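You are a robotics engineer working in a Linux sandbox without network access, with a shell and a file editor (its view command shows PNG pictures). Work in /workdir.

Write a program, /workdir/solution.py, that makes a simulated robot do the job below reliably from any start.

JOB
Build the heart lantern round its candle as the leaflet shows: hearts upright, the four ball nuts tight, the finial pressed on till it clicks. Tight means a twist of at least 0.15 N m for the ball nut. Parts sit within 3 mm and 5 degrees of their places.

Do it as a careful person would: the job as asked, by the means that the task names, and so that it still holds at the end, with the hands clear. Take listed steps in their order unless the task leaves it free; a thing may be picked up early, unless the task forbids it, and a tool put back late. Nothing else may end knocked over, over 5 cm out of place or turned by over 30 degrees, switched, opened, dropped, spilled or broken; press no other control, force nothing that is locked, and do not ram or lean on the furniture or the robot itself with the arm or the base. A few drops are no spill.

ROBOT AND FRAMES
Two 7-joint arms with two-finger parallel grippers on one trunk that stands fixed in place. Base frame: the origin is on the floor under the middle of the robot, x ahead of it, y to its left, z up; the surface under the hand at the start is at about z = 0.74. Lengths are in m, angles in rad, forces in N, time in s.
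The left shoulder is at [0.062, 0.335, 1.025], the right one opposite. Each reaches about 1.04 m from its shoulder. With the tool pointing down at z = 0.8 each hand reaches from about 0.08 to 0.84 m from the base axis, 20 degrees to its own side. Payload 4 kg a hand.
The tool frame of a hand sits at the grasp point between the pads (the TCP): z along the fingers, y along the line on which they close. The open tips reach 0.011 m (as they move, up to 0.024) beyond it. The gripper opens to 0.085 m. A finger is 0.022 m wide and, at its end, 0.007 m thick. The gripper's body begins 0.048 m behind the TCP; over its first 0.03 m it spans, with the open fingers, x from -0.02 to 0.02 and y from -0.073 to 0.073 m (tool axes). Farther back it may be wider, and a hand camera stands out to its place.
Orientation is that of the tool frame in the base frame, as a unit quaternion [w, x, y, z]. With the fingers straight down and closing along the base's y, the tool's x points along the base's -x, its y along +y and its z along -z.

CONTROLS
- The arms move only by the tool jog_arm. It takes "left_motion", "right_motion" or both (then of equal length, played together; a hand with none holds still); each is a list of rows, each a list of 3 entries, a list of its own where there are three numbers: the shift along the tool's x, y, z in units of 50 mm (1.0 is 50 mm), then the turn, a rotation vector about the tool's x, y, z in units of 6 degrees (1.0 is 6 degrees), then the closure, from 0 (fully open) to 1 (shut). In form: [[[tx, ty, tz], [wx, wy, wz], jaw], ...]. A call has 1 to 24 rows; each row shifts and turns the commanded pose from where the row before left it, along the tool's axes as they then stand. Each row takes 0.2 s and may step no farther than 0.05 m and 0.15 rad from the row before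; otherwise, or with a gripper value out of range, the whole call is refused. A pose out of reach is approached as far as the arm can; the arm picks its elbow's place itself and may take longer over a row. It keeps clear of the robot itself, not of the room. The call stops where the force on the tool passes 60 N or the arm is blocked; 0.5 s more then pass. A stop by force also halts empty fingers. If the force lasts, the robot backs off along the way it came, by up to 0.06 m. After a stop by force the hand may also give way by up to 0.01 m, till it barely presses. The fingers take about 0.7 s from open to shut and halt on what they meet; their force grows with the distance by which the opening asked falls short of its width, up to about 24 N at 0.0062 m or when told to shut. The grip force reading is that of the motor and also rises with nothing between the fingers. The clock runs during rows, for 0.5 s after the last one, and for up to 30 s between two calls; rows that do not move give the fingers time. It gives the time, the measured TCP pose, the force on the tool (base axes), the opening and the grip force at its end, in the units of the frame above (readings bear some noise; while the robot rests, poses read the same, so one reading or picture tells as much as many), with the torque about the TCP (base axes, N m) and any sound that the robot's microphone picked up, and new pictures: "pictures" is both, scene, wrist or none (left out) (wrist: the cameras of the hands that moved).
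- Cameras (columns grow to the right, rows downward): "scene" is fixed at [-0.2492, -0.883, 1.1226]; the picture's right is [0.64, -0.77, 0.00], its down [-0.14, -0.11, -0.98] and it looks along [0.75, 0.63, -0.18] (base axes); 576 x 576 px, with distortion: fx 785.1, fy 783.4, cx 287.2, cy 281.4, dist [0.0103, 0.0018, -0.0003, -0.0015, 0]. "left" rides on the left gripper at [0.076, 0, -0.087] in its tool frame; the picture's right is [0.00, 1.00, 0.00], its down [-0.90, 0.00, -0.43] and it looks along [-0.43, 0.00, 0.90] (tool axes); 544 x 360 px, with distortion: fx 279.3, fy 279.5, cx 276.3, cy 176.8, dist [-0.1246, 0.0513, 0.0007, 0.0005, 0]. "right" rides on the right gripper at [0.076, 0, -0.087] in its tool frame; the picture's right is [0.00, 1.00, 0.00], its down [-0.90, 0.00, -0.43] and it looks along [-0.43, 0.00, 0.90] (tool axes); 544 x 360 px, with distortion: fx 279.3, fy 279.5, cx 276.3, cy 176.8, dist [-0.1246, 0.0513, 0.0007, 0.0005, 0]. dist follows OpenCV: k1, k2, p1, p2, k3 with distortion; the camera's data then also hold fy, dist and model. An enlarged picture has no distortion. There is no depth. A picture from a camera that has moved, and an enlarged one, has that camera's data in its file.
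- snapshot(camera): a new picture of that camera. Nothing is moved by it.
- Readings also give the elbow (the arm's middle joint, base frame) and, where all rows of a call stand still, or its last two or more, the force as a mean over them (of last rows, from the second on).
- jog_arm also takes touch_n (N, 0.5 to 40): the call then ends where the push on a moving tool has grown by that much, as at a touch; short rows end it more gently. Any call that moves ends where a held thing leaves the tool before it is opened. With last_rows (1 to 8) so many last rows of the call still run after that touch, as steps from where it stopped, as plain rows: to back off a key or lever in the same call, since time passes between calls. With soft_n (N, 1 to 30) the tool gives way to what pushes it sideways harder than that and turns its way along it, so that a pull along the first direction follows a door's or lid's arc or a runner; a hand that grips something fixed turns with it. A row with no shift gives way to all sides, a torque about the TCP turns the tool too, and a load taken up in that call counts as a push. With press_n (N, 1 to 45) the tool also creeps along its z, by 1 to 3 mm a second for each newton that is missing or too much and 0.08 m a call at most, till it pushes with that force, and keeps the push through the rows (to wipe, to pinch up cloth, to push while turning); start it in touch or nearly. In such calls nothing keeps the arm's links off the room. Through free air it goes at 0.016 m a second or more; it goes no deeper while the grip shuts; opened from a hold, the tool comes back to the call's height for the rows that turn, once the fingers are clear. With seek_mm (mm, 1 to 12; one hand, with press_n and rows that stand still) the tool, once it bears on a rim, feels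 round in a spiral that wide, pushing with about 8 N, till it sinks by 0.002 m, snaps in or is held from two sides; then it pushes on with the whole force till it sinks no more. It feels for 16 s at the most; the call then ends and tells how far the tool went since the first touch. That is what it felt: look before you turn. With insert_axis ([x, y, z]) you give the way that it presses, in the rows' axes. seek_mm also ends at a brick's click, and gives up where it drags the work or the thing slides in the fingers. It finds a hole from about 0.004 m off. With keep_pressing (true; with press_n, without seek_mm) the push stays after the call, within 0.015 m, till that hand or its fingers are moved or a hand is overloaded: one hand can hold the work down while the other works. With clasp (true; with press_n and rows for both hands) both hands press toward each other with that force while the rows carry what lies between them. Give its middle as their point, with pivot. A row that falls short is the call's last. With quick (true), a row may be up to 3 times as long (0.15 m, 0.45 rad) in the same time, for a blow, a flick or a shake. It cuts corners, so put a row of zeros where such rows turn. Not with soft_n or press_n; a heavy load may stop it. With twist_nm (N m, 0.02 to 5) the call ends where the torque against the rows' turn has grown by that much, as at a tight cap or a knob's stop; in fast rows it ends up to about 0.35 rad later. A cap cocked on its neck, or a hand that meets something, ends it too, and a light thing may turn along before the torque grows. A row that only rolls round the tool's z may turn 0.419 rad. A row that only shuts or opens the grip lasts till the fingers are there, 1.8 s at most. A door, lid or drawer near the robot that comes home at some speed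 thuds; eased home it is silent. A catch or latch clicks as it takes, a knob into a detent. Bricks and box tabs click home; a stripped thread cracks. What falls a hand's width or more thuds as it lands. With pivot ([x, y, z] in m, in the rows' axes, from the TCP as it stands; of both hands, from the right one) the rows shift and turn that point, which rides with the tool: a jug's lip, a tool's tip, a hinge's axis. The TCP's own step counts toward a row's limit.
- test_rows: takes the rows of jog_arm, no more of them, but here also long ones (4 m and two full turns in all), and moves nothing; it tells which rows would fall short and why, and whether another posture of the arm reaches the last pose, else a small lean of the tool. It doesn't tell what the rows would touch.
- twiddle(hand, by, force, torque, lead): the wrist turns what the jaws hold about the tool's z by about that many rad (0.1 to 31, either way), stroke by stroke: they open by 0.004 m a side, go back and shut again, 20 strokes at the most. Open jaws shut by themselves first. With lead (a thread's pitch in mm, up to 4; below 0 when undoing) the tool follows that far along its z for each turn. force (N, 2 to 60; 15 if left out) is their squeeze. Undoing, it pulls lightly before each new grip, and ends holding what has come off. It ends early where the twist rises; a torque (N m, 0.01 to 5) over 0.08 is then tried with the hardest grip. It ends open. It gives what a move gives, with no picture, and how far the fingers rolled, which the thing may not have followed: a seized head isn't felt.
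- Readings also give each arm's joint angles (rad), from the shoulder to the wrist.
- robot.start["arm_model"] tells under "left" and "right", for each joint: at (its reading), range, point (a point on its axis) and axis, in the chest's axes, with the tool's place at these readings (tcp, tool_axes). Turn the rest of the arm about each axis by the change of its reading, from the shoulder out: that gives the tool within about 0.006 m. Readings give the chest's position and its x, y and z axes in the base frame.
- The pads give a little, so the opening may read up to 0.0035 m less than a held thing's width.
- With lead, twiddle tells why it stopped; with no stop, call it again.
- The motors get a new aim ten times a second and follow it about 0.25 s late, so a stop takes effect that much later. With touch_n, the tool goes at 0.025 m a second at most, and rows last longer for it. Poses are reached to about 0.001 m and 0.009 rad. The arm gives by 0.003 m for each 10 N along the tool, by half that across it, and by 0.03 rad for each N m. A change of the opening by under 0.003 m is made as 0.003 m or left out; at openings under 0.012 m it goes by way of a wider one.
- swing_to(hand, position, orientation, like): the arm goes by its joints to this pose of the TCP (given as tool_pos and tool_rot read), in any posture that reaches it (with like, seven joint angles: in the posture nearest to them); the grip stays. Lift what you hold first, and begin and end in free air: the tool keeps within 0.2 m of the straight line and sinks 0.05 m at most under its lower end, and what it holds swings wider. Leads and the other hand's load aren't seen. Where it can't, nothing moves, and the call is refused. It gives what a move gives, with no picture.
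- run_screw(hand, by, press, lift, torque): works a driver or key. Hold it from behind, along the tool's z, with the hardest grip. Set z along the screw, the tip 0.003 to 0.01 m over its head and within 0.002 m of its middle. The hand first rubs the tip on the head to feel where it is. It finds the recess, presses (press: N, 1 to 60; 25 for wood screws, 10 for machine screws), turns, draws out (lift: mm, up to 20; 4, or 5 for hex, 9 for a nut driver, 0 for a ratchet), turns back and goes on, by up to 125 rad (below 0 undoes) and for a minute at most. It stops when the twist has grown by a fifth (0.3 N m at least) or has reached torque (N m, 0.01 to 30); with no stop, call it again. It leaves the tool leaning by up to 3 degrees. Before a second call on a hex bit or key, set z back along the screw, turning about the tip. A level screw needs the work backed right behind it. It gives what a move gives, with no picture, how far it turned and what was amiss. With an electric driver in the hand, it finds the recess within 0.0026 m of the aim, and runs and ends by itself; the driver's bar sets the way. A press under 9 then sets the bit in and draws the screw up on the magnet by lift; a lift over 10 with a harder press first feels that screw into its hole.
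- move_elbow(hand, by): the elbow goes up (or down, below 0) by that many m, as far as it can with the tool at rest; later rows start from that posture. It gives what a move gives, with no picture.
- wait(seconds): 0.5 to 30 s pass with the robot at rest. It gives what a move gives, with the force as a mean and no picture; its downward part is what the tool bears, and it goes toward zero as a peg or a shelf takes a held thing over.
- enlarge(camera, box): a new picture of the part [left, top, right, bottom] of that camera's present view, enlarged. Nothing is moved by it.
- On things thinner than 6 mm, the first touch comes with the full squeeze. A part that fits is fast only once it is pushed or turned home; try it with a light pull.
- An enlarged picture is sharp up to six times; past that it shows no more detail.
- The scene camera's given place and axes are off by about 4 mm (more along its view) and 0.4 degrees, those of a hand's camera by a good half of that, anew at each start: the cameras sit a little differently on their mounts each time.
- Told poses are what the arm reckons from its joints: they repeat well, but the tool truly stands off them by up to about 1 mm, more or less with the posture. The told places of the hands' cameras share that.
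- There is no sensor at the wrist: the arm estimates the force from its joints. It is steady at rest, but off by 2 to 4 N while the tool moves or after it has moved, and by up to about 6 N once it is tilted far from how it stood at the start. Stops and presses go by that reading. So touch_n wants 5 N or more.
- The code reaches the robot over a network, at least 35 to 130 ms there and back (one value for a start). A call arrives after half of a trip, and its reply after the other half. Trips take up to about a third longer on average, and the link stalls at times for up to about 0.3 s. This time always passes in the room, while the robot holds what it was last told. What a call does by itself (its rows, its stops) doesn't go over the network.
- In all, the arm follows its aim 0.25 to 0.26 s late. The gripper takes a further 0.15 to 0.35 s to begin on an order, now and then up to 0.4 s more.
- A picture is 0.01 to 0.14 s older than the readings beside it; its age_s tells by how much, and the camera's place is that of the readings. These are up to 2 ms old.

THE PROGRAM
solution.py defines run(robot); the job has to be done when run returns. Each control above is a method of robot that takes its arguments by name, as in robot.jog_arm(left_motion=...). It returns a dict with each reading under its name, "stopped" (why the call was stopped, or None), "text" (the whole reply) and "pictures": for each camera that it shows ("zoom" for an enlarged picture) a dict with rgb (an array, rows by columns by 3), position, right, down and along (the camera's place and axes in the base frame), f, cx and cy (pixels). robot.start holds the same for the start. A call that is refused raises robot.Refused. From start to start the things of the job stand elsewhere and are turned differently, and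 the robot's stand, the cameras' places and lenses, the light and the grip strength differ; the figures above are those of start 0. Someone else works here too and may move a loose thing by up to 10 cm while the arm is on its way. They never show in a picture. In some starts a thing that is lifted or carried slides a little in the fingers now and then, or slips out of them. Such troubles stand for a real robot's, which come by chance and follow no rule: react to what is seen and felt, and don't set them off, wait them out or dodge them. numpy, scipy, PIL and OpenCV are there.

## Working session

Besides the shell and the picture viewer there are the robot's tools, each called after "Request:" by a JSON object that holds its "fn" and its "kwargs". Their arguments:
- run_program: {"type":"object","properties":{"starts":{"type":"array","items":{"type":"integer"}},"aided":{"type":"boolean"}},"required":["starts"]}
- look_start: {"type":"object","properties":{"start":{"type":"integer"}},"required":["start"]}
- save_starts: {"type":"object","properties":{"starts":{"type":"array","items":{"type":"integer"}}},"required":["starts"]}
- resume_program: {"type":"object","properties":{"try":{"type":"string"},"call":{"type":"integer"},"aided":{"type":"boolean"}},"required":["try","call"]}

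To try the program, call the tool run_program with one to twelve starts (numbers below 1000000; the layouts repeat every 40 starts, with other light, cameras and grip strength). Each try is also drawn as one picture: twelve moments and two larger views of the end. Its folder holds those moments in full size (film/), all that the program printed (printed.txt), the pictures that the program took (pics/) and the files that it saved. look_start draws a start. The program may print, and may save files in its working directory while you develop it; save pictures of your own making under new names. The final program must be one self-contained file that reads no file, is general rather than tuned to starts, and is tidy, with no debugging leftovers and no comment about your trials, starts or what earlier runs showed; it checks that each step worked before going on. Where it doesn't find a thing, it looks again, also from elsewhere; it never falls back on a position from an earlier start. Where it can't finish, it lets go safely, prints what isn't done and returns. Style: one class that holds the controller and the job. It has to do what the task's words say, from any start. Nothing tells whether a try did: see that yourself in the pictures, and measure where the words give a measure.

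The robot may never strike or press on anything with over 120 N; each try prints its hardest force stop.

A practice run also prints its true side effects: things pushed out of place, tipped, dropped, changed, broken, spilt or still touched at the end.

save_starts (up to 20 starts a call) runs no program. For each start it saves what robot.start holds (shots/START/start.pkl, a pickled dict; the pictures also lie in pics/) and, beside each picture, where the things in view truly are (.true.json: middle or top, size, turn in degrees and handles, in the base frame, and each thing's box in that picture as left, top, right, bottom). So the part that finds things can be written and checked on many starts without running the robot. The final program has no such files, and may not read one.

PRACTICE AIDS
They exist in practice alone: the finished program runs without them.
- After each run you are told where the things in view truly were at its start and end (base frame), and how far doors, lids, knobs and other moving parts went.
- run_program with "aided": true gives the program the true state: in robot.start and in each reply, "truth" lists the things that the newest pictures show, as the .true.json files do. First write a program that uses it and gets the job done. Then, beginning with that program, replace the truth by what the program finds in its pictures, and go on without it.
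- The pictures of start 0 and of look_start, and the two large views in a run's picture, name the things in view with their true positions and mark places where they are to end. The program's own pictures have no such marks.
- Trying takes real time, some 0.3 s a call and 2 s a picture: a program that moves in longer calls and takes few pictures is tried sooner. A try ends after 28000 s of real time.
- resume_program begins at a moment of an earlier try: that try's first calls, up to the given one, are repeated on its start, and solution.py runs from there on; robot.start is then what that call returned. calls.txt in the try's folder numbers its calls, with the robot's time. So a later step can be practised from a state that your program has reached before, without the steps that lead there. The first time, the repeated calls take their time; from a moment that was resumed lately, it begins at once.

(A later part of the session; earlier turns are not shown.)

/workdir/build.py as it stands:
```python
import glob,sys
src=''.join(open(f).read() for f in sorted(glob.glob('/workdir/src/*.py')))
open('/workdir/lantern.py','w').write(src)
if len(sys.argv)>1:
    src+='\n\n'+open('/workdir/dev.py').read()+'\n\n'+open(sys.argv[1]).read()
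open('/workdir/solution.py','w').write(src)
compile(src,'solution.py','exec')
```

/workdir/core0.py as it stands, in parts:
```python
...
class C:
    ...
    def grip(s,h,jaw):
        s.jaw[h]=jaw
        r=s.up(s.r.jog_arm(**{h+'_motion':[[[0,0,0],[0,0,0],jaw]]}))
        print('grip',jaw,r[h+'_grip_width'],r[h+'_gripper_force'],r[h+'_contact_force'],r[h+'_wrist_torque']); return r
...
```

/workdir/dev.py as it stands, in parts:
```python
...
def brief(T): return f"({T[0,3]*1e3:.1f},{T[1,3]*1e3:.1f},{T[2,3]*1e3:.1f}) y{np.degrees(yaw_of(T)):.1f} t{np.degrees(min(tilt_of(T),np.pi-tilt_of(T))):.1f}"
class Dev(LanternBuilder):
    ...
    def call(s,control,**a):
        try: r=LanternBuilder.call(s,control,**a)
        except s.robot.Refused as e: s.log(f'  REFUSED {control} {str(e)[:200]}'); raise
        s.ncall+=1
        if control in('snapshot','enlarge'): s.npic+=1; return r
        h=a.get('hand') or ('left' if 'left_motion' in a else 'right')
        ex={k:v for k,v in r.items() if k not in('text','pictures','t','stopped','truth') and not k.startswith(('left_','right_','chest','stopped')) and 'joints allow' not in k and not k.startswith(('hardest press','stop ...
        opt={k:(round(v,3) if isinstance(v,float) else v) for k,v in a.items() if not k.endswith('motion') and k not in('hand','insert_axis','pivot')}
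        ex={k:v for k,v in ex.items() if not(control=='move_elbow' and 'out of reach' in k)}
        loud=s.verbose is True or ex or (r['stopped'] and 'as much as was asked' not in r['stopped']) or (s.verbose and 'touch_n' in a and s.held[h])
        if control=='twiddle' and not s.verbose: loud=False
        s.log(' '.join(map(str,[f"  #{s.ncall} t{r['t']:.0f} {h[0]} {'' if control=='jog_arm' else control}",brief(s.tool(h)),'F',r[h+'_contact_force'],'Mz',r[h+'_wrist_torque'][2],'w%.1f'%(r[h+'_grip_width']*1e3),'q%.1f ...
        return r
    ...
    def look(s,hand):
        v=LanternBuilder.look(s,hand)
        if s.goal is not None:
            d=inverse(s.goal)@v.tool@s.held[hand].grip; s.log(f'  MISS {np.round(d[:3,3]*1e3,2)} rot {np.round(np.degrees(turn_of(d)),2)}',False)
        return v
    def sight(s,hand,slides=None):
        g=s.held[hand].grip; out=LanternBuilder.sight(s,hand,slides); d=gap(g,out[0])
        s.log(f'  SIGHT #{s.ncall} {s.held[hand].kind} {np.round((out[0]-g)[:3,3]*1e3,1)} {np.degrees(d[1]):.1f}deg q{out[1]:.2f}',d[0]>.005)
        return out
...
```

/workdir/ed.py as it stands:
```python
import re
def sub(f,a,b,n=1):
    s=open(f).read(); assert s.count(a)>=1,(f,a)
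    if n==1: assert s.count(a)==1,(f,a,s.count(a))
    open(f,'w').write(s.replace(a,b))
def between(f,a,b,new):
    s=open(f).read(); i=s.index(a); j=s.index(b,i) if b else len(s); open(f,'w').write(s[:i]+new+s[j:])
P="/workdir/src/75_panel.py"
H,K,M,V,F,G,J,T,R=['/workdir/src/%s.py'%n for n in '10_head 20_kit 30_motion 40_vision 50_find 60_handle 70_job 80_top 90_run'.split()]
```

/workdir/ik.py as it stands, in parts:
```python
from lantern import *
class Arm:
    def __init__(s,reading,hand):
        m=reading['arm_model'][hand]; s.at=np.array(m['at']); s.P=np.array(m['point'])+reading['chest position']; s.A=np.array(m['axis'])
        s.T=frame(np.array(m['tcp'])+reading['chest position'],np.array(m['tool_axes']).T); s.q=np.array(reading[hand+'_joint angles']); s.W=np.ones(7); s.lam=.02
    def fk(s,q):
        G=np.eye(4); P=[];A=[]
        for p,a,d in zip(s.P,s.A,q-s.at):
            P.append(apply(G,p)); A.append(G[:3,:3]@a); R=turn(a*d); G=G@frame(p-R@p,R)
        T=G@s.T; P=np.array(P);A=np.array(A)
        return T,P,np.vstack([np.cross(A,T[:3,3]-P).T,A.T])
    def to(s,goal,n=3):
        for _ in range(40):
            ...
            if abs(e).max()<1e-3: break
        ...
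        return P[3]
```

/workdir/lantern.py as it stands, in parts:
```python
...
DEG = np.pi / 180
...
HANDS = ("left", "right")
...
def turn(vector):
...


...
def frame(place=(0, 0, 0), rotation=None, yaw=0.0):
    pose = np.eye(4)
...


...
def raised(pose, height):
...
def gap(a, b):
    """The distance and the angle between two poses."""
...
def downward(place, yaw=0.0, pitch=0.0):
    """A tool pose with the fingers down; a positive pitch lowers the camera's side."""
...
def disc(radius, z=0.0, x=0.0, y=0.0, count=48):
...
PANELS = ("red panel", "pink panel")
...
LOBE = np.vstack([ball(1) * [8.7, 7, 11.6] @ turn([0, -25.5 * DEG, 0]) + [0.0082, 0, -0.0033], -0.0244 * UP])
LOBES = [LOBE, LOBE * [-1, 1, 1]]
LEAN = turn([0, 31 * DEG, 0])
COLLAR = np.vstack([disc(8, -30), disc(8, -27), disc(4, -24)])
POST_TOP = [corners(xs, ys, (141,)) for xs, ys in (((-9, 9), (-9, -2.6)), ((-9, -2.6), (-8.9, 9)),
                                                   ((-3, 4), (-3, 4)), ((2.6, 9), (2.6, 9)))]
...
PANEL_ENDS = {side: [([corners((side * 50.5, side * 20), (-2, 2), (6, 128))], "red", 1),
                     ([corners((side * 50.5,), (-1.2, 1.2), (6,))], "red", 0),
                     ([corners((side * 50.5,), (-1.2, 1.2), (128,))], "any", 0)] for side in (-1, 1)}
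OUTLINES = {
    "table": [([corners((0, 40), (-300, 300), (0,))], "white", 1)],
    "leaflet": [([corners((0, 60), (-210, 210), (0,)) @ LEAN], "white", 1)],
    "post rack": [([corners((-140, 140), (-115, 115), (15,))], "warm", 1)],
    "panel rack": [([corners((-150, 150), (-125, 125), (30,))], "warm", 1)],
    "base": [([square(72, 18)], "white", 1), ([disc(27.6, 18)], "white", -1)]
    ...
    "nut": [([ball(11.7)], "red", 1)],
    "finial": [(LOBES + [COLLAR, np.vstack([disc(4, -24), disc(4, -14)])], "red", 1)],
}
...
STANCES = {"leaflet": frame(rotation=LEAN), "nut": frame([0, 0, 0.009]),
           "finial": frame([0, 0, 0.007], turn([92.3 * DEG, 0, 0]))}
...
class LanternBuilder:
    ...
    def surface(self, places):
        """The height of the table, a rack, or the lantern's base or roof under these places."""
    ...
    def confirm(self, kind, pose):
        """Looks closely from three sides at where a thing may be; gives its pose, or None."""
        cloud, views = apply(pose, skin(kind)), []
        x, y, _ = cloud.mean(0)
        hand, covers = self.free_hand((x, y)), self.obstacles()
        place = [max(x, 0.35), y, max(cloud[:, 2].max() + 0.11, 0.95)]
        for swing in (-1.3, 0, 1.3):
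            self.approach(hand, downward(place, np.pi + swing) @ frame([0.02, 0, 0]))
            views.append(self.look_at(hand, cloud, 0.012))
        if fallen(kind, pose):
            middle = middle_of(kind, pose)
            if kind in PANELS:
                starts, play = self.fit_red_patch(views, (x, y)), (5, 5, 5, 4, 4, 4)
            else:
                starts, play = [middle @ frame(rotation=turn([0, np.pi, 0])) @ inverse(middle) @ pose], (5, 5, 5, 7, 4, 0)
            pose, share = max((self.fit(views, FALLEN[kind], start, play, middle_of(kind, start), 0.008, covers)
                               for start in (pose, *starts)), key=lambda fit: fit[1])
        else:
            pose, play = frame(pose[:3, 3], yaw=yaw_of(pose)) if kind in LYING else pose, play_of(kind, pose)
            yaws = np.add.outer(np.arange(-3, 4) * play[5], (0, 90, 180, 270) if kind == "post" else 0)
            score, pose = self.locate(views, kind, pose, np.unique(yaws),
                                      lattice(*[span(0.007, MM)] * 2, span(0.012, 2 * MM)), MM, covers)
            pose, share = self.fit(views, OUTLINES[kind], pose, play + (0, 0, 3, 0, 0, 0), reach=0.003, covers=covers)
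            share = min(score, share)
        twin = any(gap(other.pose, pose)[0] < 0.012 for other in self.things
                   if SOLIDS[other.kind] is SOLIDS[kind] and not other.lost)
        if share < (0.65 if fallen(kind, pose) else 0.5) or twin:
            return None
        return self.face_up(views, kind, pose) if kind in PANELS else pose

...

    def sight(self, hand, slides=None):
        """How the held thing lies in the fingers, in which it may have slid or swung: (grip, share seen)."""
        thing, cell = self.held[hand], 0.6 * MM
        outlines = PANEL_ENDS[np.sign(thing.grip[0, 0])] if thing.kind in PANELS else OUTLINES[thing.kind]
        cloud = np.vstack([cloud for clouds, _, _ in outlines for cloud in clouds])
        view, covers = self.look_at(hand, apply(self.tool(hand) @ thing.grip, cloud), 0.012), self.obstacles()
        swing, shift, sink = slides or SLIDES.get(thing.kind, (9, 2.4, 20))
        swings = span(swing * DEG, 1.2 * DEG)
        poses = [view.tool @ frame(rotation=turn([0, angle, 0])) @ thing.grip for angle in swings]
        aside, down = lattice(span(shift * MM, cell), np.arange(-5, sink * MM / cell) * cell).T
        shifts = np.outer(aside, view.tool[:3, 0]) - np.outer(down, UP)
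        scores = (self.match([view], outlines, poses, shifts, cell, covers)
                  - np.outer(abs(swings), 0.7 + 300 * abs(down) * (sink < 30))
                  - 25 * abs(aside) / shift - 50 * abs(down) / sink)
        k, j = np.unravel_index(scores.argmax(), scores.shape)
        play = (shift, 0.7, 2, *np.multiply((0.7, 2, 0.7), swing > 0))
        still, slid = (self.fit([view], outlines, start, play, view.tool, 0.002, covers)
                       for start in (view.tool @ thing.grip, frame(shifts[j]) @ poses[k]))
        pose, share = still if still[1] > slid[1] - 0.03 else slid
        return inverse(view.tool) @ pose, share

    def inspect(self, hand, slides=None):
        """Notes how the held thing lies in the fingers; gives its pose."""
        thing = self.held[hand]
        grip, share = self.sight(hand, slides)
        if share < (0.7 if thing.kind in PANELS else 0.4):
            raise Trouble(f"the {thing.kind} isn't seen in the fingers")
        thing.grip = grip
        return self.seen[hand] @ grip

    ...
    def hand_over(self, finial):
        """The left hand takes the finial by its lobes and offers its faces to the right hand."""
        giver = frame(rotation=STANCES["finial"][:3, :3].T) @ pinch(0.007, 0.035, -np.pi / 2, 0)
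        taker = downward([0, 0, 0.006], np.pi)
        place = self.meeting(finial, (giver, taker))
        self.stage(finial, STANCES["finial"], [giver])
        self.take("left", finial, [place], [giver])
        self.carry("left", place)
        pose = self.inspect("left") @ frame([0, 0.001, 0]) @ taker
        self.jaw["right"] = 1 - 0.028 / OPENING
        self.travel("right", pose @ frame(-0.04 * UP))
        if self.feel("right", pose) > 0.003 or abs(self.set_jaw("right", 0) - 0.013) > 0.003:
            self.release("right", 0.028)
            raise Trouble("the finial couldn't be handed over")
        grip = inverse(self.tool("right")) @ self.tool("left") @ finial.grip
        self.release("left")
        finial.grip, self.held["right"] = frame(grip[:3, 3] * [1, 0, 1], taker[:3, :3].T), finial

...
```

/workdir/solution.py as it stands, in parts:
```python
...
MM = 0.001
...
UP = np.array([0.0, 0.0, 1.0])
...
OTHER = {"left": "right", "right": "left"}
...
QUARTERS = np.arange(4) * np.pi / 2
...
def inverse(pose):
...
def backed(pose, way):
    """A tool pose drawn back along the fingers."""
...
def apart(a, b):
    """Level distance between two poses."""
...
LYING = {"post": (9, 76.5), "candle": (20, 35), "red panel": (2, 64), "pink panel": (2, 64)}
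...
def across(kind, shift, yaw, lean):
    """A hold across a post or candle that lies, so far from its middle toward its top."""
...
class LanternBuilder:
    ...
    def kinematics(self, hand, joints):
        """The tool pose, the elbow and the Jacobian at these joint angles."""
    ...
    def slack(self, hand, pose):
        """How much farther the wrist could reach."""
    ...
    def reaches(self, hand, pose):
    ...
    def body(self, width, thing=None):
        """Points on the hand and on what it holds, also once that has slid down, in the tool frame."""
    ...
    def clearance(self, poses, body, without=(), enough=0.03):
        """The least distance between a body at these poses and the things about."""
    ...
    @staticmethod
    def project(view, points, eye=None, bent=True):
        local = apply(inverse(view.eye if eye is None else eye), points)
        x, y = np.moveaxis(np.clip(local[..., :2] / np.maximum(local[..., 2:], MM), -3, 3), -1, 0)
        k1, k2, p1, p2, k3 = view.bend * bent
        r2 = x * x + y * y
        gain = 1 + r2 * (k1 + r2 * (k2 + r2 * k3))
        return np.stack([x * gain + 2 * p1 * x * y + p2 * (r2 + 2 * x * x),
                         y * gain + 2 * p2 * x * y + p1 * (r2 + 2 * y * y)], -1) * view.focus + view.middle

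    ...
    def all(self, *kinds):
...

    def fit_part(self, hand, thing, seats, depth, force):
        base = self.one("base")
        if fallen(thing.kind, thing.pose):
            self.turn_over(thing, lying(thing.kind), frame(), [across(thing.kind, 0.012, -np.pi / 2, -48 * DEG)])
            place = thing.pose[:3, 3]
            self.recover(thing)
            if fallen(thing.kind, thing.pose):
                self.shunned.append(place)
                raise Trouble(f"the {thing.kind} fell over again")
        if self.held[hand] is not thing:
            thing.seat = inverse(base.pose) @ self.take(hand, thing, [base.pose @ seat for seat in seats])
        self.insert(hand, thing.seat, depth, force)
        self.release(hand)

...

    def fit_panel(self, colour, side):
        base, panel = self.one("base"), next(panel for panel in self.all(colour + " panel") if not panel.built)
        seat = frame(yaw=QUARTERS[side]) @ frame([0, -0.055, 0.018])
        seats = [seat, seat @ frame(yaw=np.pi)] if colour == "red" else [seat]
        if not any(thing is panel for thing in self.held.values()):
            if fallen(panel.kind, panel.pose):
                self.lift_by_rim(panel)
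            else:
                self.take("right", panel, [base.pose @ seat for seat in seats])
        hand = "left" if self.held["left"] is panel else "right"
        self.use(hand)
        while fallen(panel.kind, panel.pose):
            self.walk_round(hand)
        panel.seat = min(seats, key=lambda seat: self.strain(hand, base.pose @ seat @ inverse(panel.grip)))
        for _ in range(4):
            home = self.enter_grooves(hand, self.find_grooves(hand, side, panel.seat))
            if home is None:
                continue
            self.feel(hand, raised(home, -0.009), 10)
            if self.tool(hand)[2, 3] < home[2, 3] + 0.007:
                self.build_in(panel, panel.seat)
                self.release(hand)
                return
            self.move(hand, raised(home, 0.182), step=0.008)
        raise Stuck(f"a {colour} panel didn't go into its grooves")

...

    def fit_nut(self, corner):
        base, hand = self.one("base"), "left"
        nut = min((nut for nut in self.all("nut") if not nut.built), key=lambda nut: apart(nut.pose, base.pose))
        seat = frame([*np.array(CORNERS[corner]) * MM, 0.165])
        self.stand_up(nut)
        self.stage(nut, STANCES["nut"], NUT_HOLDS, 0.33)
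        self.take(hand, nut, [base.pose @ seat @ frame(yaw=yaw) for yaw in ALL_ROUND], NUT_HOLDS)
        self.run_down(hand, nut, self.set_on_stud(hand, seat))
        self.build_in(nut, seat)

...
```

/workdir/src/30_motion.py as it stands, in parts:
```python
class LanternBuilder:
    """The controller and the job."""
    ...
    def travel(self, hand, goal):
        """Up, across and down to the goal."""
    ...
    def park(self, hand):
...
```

```bash
cd /workdir && python3 - <<'E'
from ed import *
sub(F,'''            share = min(score, share)
''','''            sink = self.surface(pose[:3, 3]) + (STANCES.get(kind, frame()) - pose)[2, 3]
            pose, share = raised(pose, sink * (abs(sink) < 0.004)), min(score, share)
''')
sub(K,'''COLLAR = np.vstack([disc(8, -30), disc(8, -27), disc(4, -24)])
''','''FINIAL = LOBES + [np.vstack([disc(8, -30), disc(8, -27), disc(4, -24)]), np.vstack([disc(4, -24), disc(4, -14)])]
''')
sub(K,'''LOBES = [LOBE, LOBE * [-1, 1, 1]]
LEAN = turn([0, 31 * DEG, 0])
FINIAL = LOBES + [np.vstack([disc(8, -30), disc(8, -27), disc(4, -24)]), np.vstack([disc(4, -24), disc(4, -14)])]
''','''FINIAL = [LOBE, LOBE * [-1, 1, 1], np.vstack([disc(8, -30), disc(8, -27), disc(4, -24)]),
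          np.vstack([disc(4, -24), disc(4, -14)])]
LEAN = turn([0, 31 * DEG, 0])
''')
sub(K,'''    "finial": [(LOBES + [COLLAR, np.vstack([disc(4, -24), disc(4, -14)])], "red", 1)],''','''    "finial": [(FINIAL, "red", 1)],''')
sub(G,'''    def sight(self, hand, slides=None):''','''    def sight(self, hand, slides=None, more=()):''')
sub(G,'''        outlines = PANEL_ENDS[np.sign(thing.grip[0, 0])] if thing.kind in PANELS else OUTLINES[thing.kind]
''','''        outlines = [*(PANEL_ENDS[np.sign(thing.grip[0, 0])] if thing.kind in PANELS else OUTLINES[thing.kind]), *more]
''')
sub(G,'''    def inspect(self, hand, slides=None):''','''    def inspect(self, hand, **options):''')
sub(G,'''self.sight(hand, slides)''','''self.sight(hand, **options)''')
sub(T,'''self.inspect("left") @''','''self.inspect("left", more=[(FINIAL, "any", 0)]) @''')
sub('dev.py','''    def sight(s,hand,slides=None):
        g=s.held[hand].grip; out=LanternBuilder.sight(s,hand,slides)''','''    def sight(s,hand,*a,**k):
        g=s.held[hand].grip; out=LanternBuilder.sight(s,hand,*a,**k)''')
sub('mock.py','def sight(s,hand,slides=None)','def sight(s,hand,*a,**k)')
sub('dev.py',"""'q%.1f,%.1f'%tuple(r[h+'_joint angles'][2::4]),""","""'q%.1f,%.1f'%tuple(r[h+'_joint angles'][2::4]),'E%.0f'%(1e3*(s.wall-r['left_elbow'][1])) if h=='left' and s.wall-r['left_elbow'][1]<.11 else '',""")
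sub('dev.py',"if not k.endswith('motion') and k not in('hand','insert_axis','pivot')","if not k.endswith('motion') and k not in('hand','insert_axis','pivot','position','orientation','like')")
E
grep -n "inspect(\|sight(" src/*.py; cat src/75_panel.py
cat > x_h.py <<'E'


def run(robot):
    s=Dev(robot); s.verbose=True; s.wall=.54
    for h in HANDS: s.park(h)
    A=downward([.638,.243,1.0],np.radians(-90),np.radians(-57)); B=downward([.63,.203,.98],np.radians(-61),np.radians(45))
    for g in (A,B,downward([.6,.43,1.0],np.pi),downward([.6,.43,1.0],1.2),downward([.5,.43,1.0],-1.2),downward([.45,.43,1.0],1.2)):
        s.travel('left',g); print(brief(g),s.reading['left_joint angles'],s.reading['left_elbow'],gap(g,s.look('left').tool))
E
python3 build.py x_h.py
```

```text
src/60_handle.py:125:    def sight(self, hand, slides=None, more=()):
src/60_handle.py:146:    def inspect(self, hand, **options):
src/60_handle.py:149:        grip, share = self.sight(hand, **options)
src/60_handle.py:167:            pose = self.inspect(hand)
src/70_job.py:166:        grip, share = self.sight(hand)
src/75_panel.py:141:            self.inspect(hand, (0.5, 15, 2))
src/80_top.py:80:            pose = self.inspect(hand)
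src/80_top.py:156:        pose = self.inspect("left", more=[(FINIAL, "any", 0)]) @ frame([0, 0.001, 0]) @ taker

    # ------------------------------------------------------------ a fallen panel

    def rim_plan(self, panel):
        """The best way to take a fallen panel by its rim: (hand, hold), or None if no part of it stands free."""
        options, body = [], self.body(RIM_OPENING)
        for (x, z), swing in product(RIM, ALL_ROUND - np.pi):
            if abs(x + 32 * np.sin(swing)) < 50.5 and abs(z - 64 + 32 * np.cos(swing)) < 64:
                continue
            for flip, lean, hand in product((0, np.pi), (0, 15 * DEG, 30 * DEG), HANDS):
                hold = rim_hold(x, z, swing, flip, np.copysign(lean, -panel.pose[2, 1]))
                pose = panel.pose @ hold
                if pose[2, 2] < -0.2 and all(self.reaches(hand, near) for near in (
                        pose, backed(pose, 0.05), raised(pose, 0.09))):
                    options.append((self.strain(hand, pose) + 0.3 * lean + 0.1 * abs(swing) + 0.2 * (hand == "right"),
                                    hand, hold))
        best = (np.inf, None)
        for cost, hand, hold in sorted(options, key=lambda option: option[0]):
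            if cost < best[0]:
                room = self.clearance([backed(panel.pose @ hold, way) for way in (0, 0.025, 0.05)], body, [panel], 0.01)
                if room > 0.004 and cost + 50 * (0.01 - room) < best[0]:
                    best = (cost + 50 * (0.01 - room), (hand, hold))
        return best[1]

    def way_to_edge(self, panel):
        """Poses in which a fallen panel slides round all that stands about, till it juts over the table's front edge.
        It turns away from tall things, where the open hand has room."""
        cell, middle, flat = 0.01, middle_of(panel.kind, panel.pose)[:3, 3], abs(panel.pose[2, 1]) > 0.995
        xs, ys = self.front + 0.016 + np.arange(-9, 55) * cell, middle[1] + span(0.55, cell)
        yaws = span(110 * DEG * flat, 10 * DEG)
        points, taken = lattice(xs, ys, TABLE + np.array([0.012, 0.034, 0.06])), 0
        for without, weight in (([panel], 0.3), ([panel, *self.all("nut", "finial")], 5)):
            room = np.min([distance(points, *obstacle) for obstacle in self.obstacles(without)[1:]], 0)
            room = room.reshape(len(xs), -1, 3)
            taken += weight * ((room < 0.002) + 0.05 * np.clip(1 - room / 0.02, 0, 1)).sum(-1)
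        face, toll = (apply(panel.pose, skin(panel.kind)) - middle) / cell, []
        for yaw in yaws:
            shape = np.zeros((19, 19))
            cv2.fillConvexPoly(shape, cv2.convexHull(np.int32(np.rint(apply(frame(yaw=yaw), face)[:, 1::-1] + 9))), 1)
            toll.append(np.maximum(cv2.filter2D(taken, -1, shape)[9:], 0) + 0.01)
        toll, moves = np.array(toll), lattice(*[(-1, 0, 1)] * 3)
        turning = 4 + 1.2 * np.maximum(10 - distance_transform_edt(room[..., 2] > 0.002)[9:], 0)
        lengths = np.hypot(moves[:, 1], moves[:, 2]).reshape(3, 3, 3)
        cost = np.full(toll.shape, 1e9)
        cost[:, 0, abs(ys) < 0.3] = toll[:, 0, abs(ys) < 0.3]
        for _ in range(90):
            slid, turned = (grey_erosion(cost, structure=-part, mode="nearest") for part in (lengths[:1], lengths))
            cost = np.minimum(cost, np.minimum(slid, turned + turning) + toll)
        cost, way = np.pad(cost, 1, constant_values=np.inf), []
        a, x, y = len(yaws) // 2, abs(xs[9:] - middle[0]).argmin(), len(ys) // 2
        for _ in range(12 if flat else 6):
            onward = (cost[a:a + 3, x:x + 3, y:y + 3] + lengths).ravel() + turning[x, y] * abs(moves[:, 0])
            a, x, y = moves[onward.argmin()] + (a, x, y)
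            way.append(frame([xs[x + 9], ys[y], middle[2]], yaw=yaws[a]) @ frame(-middle) @ panel.pose)
        return way

    def press_plan(self, hand, panel, changes, width):
        """Where fingers so wide apart best press on a fallen panel, and through how many of the changes
        of its pose the hand then has room."""
        face, body, options = middle_of(panel.kind, panel.pose), self.body(width), []
        places = lattice([0], [0], (-0.051, 0.051)) if width else lattice(span(0.025, 0.025), [0], span(0.025, 0.025))
        for point, yaw in product(apply(face, places), QUARTERS[1::2] if width else ALL_ROUND[::2]):
            pose = downward(point + tip_reach(width) * UP, yaw_of(face) + yaw)
            poses = [self.leaned(hand, raised(pose, 0.04))] + [
                self.leaned(hand, raised(change @ pose, 0.012)) for change in [np.eye(4), *changes]]
            rooms = np.array([self.clearance([pose], body, [panel], 0.012) for pose in poses])
            count = int(np.cumprod(rooms > 0.005).sum())
            strain = max(self.strain(hand, pose) for pose in (poses[1], poses[count - 1]))
            options.append((0.1 * count + 40 * rooms[:count].min(initial=0.012) * (count > 2) - 9 * (count < 3) - strain
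                            - 5 * (apart(pose, face) + pose[2, 3]) + 3 * pose[0, 3], pose, count - 2))
        return max(options, key=lambda option: option[0])[1:]

    def drag(self, panel):
        """Presses on a fallen panel and slides it some way toward the table's front edge: with shut fingers
        on its middle or, if it has to turn, with open fingers on two of its corners."""
        way = self.way_to_edge(panel)
        for thing in self.all("nut", "finial"):
            if min(distance(apply(thing.pose, skin(thing.kind)), pose, *PANEL).min() for pose in way) < 0.01:
                self.put_aside(thing)
        changes = [pose @ inverse(panel.pose) for pose in way]
        straight = int(np.cumprod([abs(yaw_of(change)) < DEG for change in changes]).sum())
        hand = self.free_hand(middle_of(panel.kind, panel.pose)[:2, 3])
        width, force = OPENING, 14
        pose, count = self.press_plan(hand, panel, changes, width)
        if count <= straight:
            width, force = 0, 8
            pose, count = self.press_plan(hand, panel, changes[:straight or 3], width)
        if count < 1:
            raise Stuck("there is no room to slide a fallen panel")
        self.jaw[hand] = 1 - width / OPENING
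        self.travel(hand, raised(pose, 0.04))
        self.feel(hand, self.leaned(hand, raised(pose, -0.02)), 6)
        self.follow(hand, [self.aim[hand]], rest=3, press_n=force)
        path = [self.aim[hand]] + [self.leaned(hand, change @ self.aim[hand]) for change in changes[:count]]
        self.follow(hand, [blend(a, b, part) for a, b in zip(path, path[1:]) for part in (0.5, 1)], press_n=force)
        self.move(hand, raised(self.aim[hand], 0.04))
        panel.pose = way[count - 1]
        self.recover(panel)
        if apart(*(middle_of(panel.kind, pose) for pose in (panel.pose, way[count - 1]))) > 0.02:
            self.recover(self.landmark())

    def lift_by_rim(self, panel):
        """Slides a fallen panel till part of its rim stands free, and lifts it by that."""
        for _ in range(12):
            if plan := self.rim_plan(panel):
                break
            self.drag(panel)
        else:
            raise Stuck("a fallen panel couldn't be got at")
        hand, hold = plan
        pose = panel.pose @ hold
        self.use(hand)
        self.jaw[hand] = 1 - RIM_OPENING / OPENING
        self.travel(hand, backed(pose, 0.05))
        if self.feel(hand, pose) > 0.005:
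            self.move(hand, backed(pose, 0.05))
            panel.lost = True
            raise Trouble("the fingers didn't get round a fallen panel")
        self.set_jaw(hand, 0)
        panel.grip, self.held[hand] = inverse(settled(panel.kind, hold)), panel
        self.move(hand, raised(pose, 0.09), step=0.006)

    def walk_round(self, hand):
        """Stands the held panel on an edge; the fingers open a little and slide on round its rim, toward its top."""
        panel = self.held[hand]
        hold = inverse(panel.grip)
        swing, flip = np.arctan2(-hold[0, 2], -hold[2, 2]), np.pi * (hold[1, 1] < 0)
        side, quarter = np.sign(swing), int(np.ceil(abs(swing) / (90 * DEG) - 0.56))
        x, z, swing, height = ((0, 91, 0, 64), (26, 104, 45, 50.5), (26, 24, 135, 64))[quarter]
        stance = frame(height * MM * UP, turn([0, -side * quarter * np.pi / 2, 0])) @ frame(-0.064 * UP)
        onward = rim_hold(side * x, z, side * swing * DEG, flip)
        goal = self.spreads(panel, stance, [hold], [onward], hand=hand)[0]
        self.carry(hand, raised(goal, 0.025))
        self.feel(hand, raised(goal, -0.015) @ hold, 5)
        self.set_jaw(hand, 0.016)
        self.move(hand, raised(goal @ hold, max((goal @ (onward - hold))[2, 3], 0)), step=0.006)
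        self.move(hand, goal @ onward, step=0.008, rest=1)
        self.set_jaw(hand, 0)
        panel.grip = inverse(settled(panel.kind, inverse(goal) @ self.look(hand).tool))
        if quarter == 0:
            self.inspect(hand, (0.5, 15, 2))
        panel.pose = goal
        self.move(hand, raised(self.aim[hand], 0.03), step=0.01)
```

```bash
cd /workdir && sed -i 's/self.inspect(hand, (0.5, 15, 2))/self.inspect(hand, slides=(0.5, 15, 2))/' src/75_panel.py && python3 build.py x_h.py && grep -n "slides=" solution.py
```

```text
1306:    def sight(self, hand, slides=None, more=()):
1739:            self.inspect(hand, slides=(0.5, 15, 2))
```

Request:
{"fn": "run_program", "kwargs": {"starts": [178]}}

```text
start 178: the program ran to its end; ended at 62 s after 30 calls; force stops 0; side effects: none; picture: runs/040_start178/film.png
truly, at the start (base frame, m): lantern base middle [0.576, -0.009, 0.749], turned 96.0 degrees; corner post middle [0.617, 0.493, 0.821], turned -84.0 degrees; red heart panel middle [0.682, -0.228, 0.807], turned -97.0 degrees; corner post middle [0.623, 0.436, 0.821], turned -84.0 degrees; pink heart panel middle [0.667, -0.355, 0.807], turned -97.0 degrees; corner post middle [0.629, 0.378, 0.821], turned -84.0 degrees; red heart panel middle [0.612, -0.348, 0.807], turned -97.0 degrees; corner post middle [0.635, 0.32, 0.821], turned -84.0 degrees; pink heart panel middle [0.628, -0.221, 0.807], turned -97.0 degrees; gold candle cup middle [0.531, 0.397, 0.769], turned -84.0 degrees; battery pillar candle middle [0.401, 0.171, 0.784], turned 29.0 degrees; lantern roof middle [0.489, -0.269, 0.787], turned -97.0 degrees; ball nut middle [0.37, 0.417, 0.751], turned 128.0 degrees; ball nut middle [0.469, 0.458, 0.766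], turned 168.0 degrees; ball nut middle [0.536, 0.177, 0.751], turned -47.0 degrees; ball nut middle [0.479, 0.344, 0.766], turned 177.0 degrees
truly, at the end (base frame, m): lantern base middle [0.576, -0.009, 0.749], turned 96.0 degrees; corner post middle [0.617, 0.493, 0.821], turned -84.0 degrees; red heart panel middle [0.682, -0.228, 0.807], turned -97.0 degrees; corner post middle [0.623, 0.436, 0.821], turned -84.0 degrees; pink heart panel middle [0.667, -0.355, 0.807], turned -97.0 degrees; corner post middle [0.629, 0.378, 0.821], turned -84.0 degrees; red heart panel middle [0.612, -0.348, 0.807], turned -97.0 degrees; corner post middle [0.635, 0.32, 0.821], turned -84.0 degrees; pink heart panel middle [0.628, -0.221, 0.807], turned -97.0 degrees; gold candle cup middle [0.531, 0.397, 0.769], turned -84.0 degrees; battery pillar candle middle [0.401, 0.171, 0.784], turned 29.0 degrees; lantern roof middle [0.489, -0.269, 0.787], turned -97.0 degrees; ball nut middle [0.37, 0.417, 0.751], turned 128.0 degrees; ball nut middle [0.469, 0.458, 0.766], turned 168.0 degrees; ball nut middle [0.536, 0.177, 0.751], turned -47.0 degrees; ball nut middle [0.479, 0.344, 0.766], turned 177.0 degrees
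w85.3 q0.1,-2.0    
(638.0,243.0,1000.0) y90.0 t57.0 [0.576, 1.059, 0.122, 0.71, 0.77, 1.861, -2.025] [0.3711, 0.1349, 1.23] (np.float64(0.0008362779183046853), np.float64(0.0047723642443833775))
  #11 t26 l swing_to (637.9,242.8,999.6) y89.7 t56.9 F [2.1, 0.8, -0.7] Mz 0.11 w85.3 q0.4,-1.9    
  #12 t30 l  (629.8,203.1,1000.1) y119.1 t45.1 F [-0.1, 1.6, 2.3] Mz -0.14 w85.3 q-0.2,-1.4    
  #13 t31 l  (629.7,202.5,979.8) y119.1 t45.1 F [1.5, 2.7, 2.4] Mz -0.41 w85.3 q-0.3,-1.4    
(630.0,203.0,980.0) y119.0 t45.0 [-0.307, 0.557, -0.257, 1.665, -0.869, 0.798, -1.381] [0.269, 0.4021, 1.383] (np.float64(0.0007116205842000698), np.float64(0.0015967750591776618))
  #15 t32 l  (629.6,203.4,999.8) y119.0 t45.1 F [0.5, 1.5, 3.4] Mz -0.34 w85.3 q-0.2,-1.4    
  #16 t38 l  (599.7,430.4,999.5) y0.3 t0.3 F [1.2, 0.9, 0.6] Mz 0.08 w85.3 q-0.3,0.1    
(600.0,430.0,1000.0) y-0.0 t0.0 [-0.323, 0.63, -0.272, 1.143, 0.161, 1.391, 0.068] [0.2921, 0.4141, 1.366] (np.float64(0.00010434933728401466), np.float64(0.0059904852744897185))
  #18 t39 l  (600.0,429.9,1000.2) y0.3 t0.3 F [1.3, 0.9, 0.6] Mz 0.07 w85.3 q-0.3,0.1    
  #19 t40 l swing_to (599.7,430.1,1000.4) y0.3 t0.2 F [1.2, 0.0, 1.9] Mz 0.01 w85.3 q-0.0,0.2    
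  #20 t44 l  (600.0,429.4,999.9) y-111.1 t0.1 F [-0.2, 1.3, 1.9] Mz -0.03 w85.3 q-0.5,1.9 E104   
(600.0,430.0,1000.0) y-111.2 t0.0 [-0.41, 0.653, -0.452, 1.145, 0.274, 1.4, 1.934] [0.29, 0.4361, 1.3611] (np.float64(0.00044955090537085305), np.float64(0.00408027616307648))
  #22 t45 l  (599.8,430.2,999.8) y-111.0 t0.1 F [-0.4, 1.4, 2.2] Mz -0.01 w85.3 q-0.5,1.9 E103   
  #23 t50 l  (520.1,423.6,999.8) y67.0 t0.3 F [1.8, 1.3, 3.0] Mz 0.04 w85.3 q0.2,-0.9    
  #24 t52 l  (500.0,422.8,1000.2) y111.3 t0.3 F [1.2, 2.2, 1.4] Mz 0.06 w85.3 q0.4,-1.6    
  #25 t54 l  (500.1,430.2,1000.4) y111.2 t0.3 F [1.4, 1.5, -0.1] Mz 0.05 w85.3 q0.4,-1.6    
(500.0,430.0,1000.0) y111.2 t0.0 [0.065, 0.389, 0.421, 1.548, -0.168, 1.241, -1.557] [0.2221, 0.326, 1.4131] (np.float64(0.0003578619913299767), np.float64(0.0021197249744964648))
  #27 t59 l  (459.8,430.6,1000.0) y-67.2 t0.1 F [0.6, 2.0, -1.0] Mz 0.04 w85.3 q-0.2,1.4    
  #28 t61 l  (450.1,431.3,999.9) y-111.5 t0.3 F [1.0, 2.8, 1.3] Mz 0.04 w85.3 q-0.3,2.1    
  #29 t62 l  (450.3,431.2,999.9) y-111.3 t0.3 F [1.1, 2.8, 1.2] Mz 0.05 w85.3 q-0.3,2.1    
(450.0,430.0,1000.0) y-111.2 t0.0 [-0.503, 0.29, -0.321, 1.688, 0.096, 1.178, 2.101] [0.1612, 0.392, 1.4288] (np.float64(0.0010105045182801941), np.float64(0.003848314445302458))
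```

```bash
cd /workdir
python3 build.py && awk 'length>120{print FILENAME":"FNR": "length}' src/*.py; python3 - <<'E'
import ast,collections
src=open('/workdir/solution.py').read(); t=ast.parse(src)
names=collections.Counter()
for n in ast.walk(t):
    if isinstance(n,ast.Name) and isinstance(n.ctx,ast.Load): names[n.id]+=1
    if isinstance(n,ast.Attribute) and isinstance(n.ctx,ast.Load): names[n.attr]+=1
for n in t.body:
    for d in ([n] if not isinstance(n,ast.ClassDef) else n.body+[n]):
        if isinstance(d,(ast.FunctionDef,ast.ClassDef)) and not names[d.name]: print('unused',d.name)
        if isinstance(d,ast.Assign):
            for x in d.targets:
                if isinstance(x,ast.Name) and not names[x.id]: print('unused',x.id)
        if isinstance(d,(ast.Import,ast.ImportFrom)):
            for a in d.names:
                if not names[a.asname or a.name]: print('unused import',a.name)
for f in ast.walk(t):
    if isinstance(f,ast.FunctionDef):
        st={n.id for n in ast.walk(f) if isinstance(n,ast.Name) and isinstance(n.ctx,ast.Store)}|{a.arg for a in f.args.args}
        ld={n.id for n in ast.walk(f) if isinstance(n,ast.Name) and isinstance(n.ctx,ast.Load)}
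        if st-ld-{'_','self'}: print(f.name,st-ld-{'_','self'})
        if not ast.get_docstring(f) and len(f.body)>4: print('  no doc',f.name,f.end_lineno-f.lineno)
E
```

```text
src/20_kit.py:108: 122
src/30_motion.py:90: 122
src/30_motion.py:228: 125
src/40_vision.py:145: 122
src/40_vision.py:204: 121
src/50_find.py:221: 122
src/60_handle.py:10: 122
src/60_handle.py:12: 121
src/70_job.py:44: 121
src/80_top.py:27: 121
unused __init__
  no doc __init__ 19
  no doc project 7
  no doc fit_part 12
  no doc fit_panel 24
  no doc fit_nut 8
  no doc loss 9
```

```bash
cd /workdir && for x in 20_kit.py:108 30_motion.py:90 30_motion.py:228 40_vision.py:145 40_vision.py:204 50_find.py:221 60_handle.py:10 60_handle.py:12 70_job.py:44 80_top.py:27; do f=${x%:*}; n=${x#*:}; echo "--- $x"; sed -n "$((n-1)),$((n+1))p" src/$f; done
```

```text
--- 20_kit.py:108
    height, middle = np.array(LYING[kind]) * MM
    return frame((height + 0.9 * middle * abs(np.sin(slope))) * UP, turn([np.pi / 2 - slope, 0, 0])) @ frame(-middle * UP)

--- 30_motion.py:90
        wrist = backed(pose, self.links[2])[:2, 3]
        if self.slack(hand, pose) < 0 or wrist[0] < 0.15 or np.linalg.norm(wrist - self.shoulder[OTHER[hand]][:2]) < 0.17:
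            return False
--- 30_motion.py:228
            swing = np.linalg.svd(self.kinematics("left", joints)[2])[2][-1]
            like = min((joints + way * swing for way in (-0.35, 0.35)), key=lambda like: self.kinematics("left", like)[1][1])
            self.check_hold("left", self.call(
--- 40_vision.py:145
        maps = ridge ** 2 / (ridge ** 2 + 2.5) * np.maximum(facing * sense if sense else abs(facing), 0) ** 8
        return np.array([np.pad(cv2.dilate(layer, np.ones((3, 3))) + 0.2 * layer, 1) / 1.2 for layer in np.float32(maps)])

--- 40_vision.py:204
        """Which way round a panel lies within its outline, by its hearts; None if they aren't seen."""
        poses = [pose @ frame(0.064 * UP, np.diag([x, x * z, z])) @ frame(-0.064 * UP) for x in (1, -1) for z in (1, -1)]
        fields = [self.redness(view) for view in views]
--- 50_find.py:221
            else:
                starts, play = [middle @ frame(rotation=turn([0, np.pi, 0])) @ inverse(middle) @ pose], (5, 5, 5, 7, 4, 0)
            pose, share = max((self.fit(views, FALLEN[kind], start, play, middle_of(kind, start), 0.008, covers)
--- 60_handle.py:10
        if thing.kind in ("post", "candle") and fallen(thing.kind, thing.pose):
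            return [frame(yaw=roll * DEG) @ backed(across(thing.kind, shift * LYING[thing.kind][1] * MM, yaw, lean * DEG),
                                                   abs(roll) * 0.35 * MM)
--- 60_handle.py:12
                                                   abs(roll) * 0.35 * MM)
                    for shift in (0, 0.35, -0.35, 0.7, -0.7) for yaw in QUARTERS[1::2] for lean in (0, -12, 12, -24, -36)
                    for roll in (0, -14, 14)]
--- 70_job.py:44
        merit = (np.minimum(room, 0.06) + 0.2 * np.minimum(room, 0.15) + places[:, 2]
                 - 0.08 * np.linalg.norm(abs(places[:, :2]) - [0.54, 0.27], axis=1) - np.maximum(places[:, 0] - 0.65, 0))
        places = places[np.argsort(-merit)]
--- 80_top.py:27
        poses = self.round_views(nut)
        if not all(self.reaches("left", pose) for pose in poses) or self.clearance(poses, self.body(0.04), [nut]) < 0.02:
            self.put_aside(nut)
```

```bash
cd /workdir && python3 - <<'E'
from ed import *
sub(K,'''    return frame((height + 0.9 * middle * abs(np.sin(slope))) * UP, turn([np.pi / 2 - slope, 0, 0])) @ frame(-middle * UP)
''','''    height += 0.9 * middle * abs(np.sin(slope))
    return frame(height * UP, turn([np.pi / 2 - slope, 0, 0])) @ frame(-middle * UP)
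''')
sub(M,'''        wrist = backed(pose, self.links[2])[:2, 3]
        if self.slack(hand, pose) < 0 or wrist[0] < 0.15 or np.linalg.norm(wrist - self.shoulder[OTHER[hand]][:2]) < 0.17:
''','''        wrist = backed(pose, self.links[2])
        if self.slack(hand, pose) < 0 or wrist[0, 3] < 0.15 or apart(wrist, frame(self.shoulder[OTHER[hand]])) < 0.17:
''')
sub(M,'''            swing = np.linalg.svd(self.kinematics("left", joints)[2])[2][-1]
            like = min((joints + way * swing for way in (-0.35, 0.35)), key=lambda like: self.kinematics("left", like)[1][1])
''','''            swing = 0.35 * np.linalg.svd(self.kinematics("left", joints)[2])[2][-1]
            like = min(joints + swing, joints - swing, key=lambda like: self.kinematics("left", like)[1][1])
''')
sub(V,'''        maps = ridge ** 2 / (ridge ** 2 + 2.5) * np.maximum(facing * sense if sense else abs(facing), 0) ** 8
        return np.array([np.pad(cv2.dilate(layer, np.ones((3, 3))) + 0.2 * layer, 1) / 1.2 for layer in np.float32(maps)])
''','''        facing = np.maximum(facing * sense if sense else abs(facing), 0)
        maps = np.float32(ridge ** 2 / (ridge ** 2 + 2.5) * facing ** 8)
        return np.array([np.pad(cv2.dilate(layer, np.ones((3, 3))) + 0.2 * layer, 1) / 1.2 for layer in maps])
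''')
sub(V,'''        poses = [pose @ frame(0.064 * UP, np.diag([x, x * z, z])) @ frame(-0.064 * UP) for x in (1, -1) for z in (1, -1)]
''','''        poses = [pose @ frame(0.064 * (1 - z) * UP, np.diag([x, x * z, z])) for x in (1, -1) for z in (1, -1)]
''')
sub(F,'''                starts, play = [middle @ frame(rotation=turn([0, np.pi, 0])) @ inverse(middle) @ pose], (5, 5, 5, 7, 4, 0)
''','''                starts, play = [middle @ np.diag([-1, 1, -1, 1]) @ inverse(middle) @ pose], (5, 5, 5, 7, 4, 0)
''')
sub(G,'''            return [frame(yaw=roll * DEG) @ backed(across(thing.kind, shift * LYING[thing.kind][1] * MM, yaw, lean * DEG),
                                                   abs(roll) * 0.35 * MM)
                    for shift in (0, 0.35, -0.35, 0.7, -0.7) for yaw in QUARTERS[1::2] for lean in (0, -12, 12, -24, -36)
                    for roll in (0, -14, 14)]
''','''            shifts = np.array([0, 0.35, -0.35, 0.7, -0.7]) * LYING[thing.kind][1] * MM
            return [frame(yaw=roll * DEG) @ backed(across(thing.kind, shift, yaw, lean * DEG), abs(roll) * 0.35 * MM)
                    for shift, yaw, lean, roll in product(shifts, QUARTERS[1::2], (0, -12, 12, -24, -36), (0, -14, 14))]
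''')
sub(J,'''        merit = (np.minimum(room, 0.06) + 0.2 * np.minimum(room, 0.15) + places[:, 2]
                 - 0.08 * np.linalg.norm(abs(places[:, :2]) - [0.54, 0.27], axis=1) - np.maximum(places[:, 0] - 0.65, 0))
''','''        merit = (np.minimum(room, 0.06) + 0.2 * np.minimum(room, 0.15) + places[:, 2]
                 - 0.08 * np.linalg.norm(abs(places[:, :2]) - [0.54, 0.27], axis=1)
                 - np.maximum(places[:, 0] - 0.65, 0))
''')
sub(T,'''        if not all(self.reaches("left", pose) for pose in poses) or self.clearance(poses, self.body(0.04), [nut]) < 0.02:
''','''        room = self.clearance(poses, self.body(0.04), [nut])
        if room < 0.02 or not all(self.reaches("left", pose) for pose in poses):
''')
sub(J,'''    def fit_part(self, hand, thing, seats, depth, force):
''','''    def fit_part(self, hand, thing, seats, depth, force):
        """Takes a thing, standing it up first if it has fallen over, and pushes it into one of the seats."""
''')
sub(J,'''    def fit_panel(self, colour, side):
''','''    def fit_panel(self, colour, side):
        """Slides a panel, its hearts upright, down the grooves of the two posts on one side."""
''')
sub(T,'''    def fit_nut(self, corner):
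''','''    def fit_nut(self, corner):
        """Runs the nearest loose nut down the stud at a corner."""
''')
sub(V,'''    def project(view, points, eye=None, bent=True):
''','''    def project(view, points, eye=None, bent=True):
        """The pixels at which points appear, with or without the lens's distortion."""
''')
E
python3 build.py && awk 'length>120{print FILENAME":"FNR": "length}' src/*.py; timeout 500 python3 mock2.py finding_the_parts 9 7 2>&1 | cut -c1-200; python3 t49.py | head -3; python3 build.py x_c.py; tail -4 solution.py
```

```text
9 wall 0.540 ok calls 639 least 0.087 swings 1 [0.002 0.006] low z 1.07 [ 0.899  2.288 -0.387  1.871]
     0.087 nut 3 (612,234,811) y120 t45 [-0.4  0.8 -0.3  1.8 -1.2  0.6 -0.8] ['stand_up', 'turn_over', 'turn_over', 'set_down', 'release']
7 wall 0.643 ok calls 622 least 0.112 swings 3 [0.002 0.005] low z 1.08 [ 1.01   2.294 -0.448  1.835]
038_start167 144 left red 0.55 (np.float64(0.9), array([-0.16, -0.22, -0.11]), np.float64(0.4))
038_start167 147 right red 1.00 (np.float64(0.94), array([-0.06,  0.38,  0.26]), np.float64(0.5))
038_start167 149 right red 1.00 (np.float64(1.0), array([ 0.06, -0.05, -0.01]), np.float64(0.3))
def run(robot):
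    s=Dev(robot); s.verbose=False; s.maxt=3500
    if stretch(s,'finding the parts','the finial'): print('DONE')
    s.attempt(s.withdraw); s.save('end')
```

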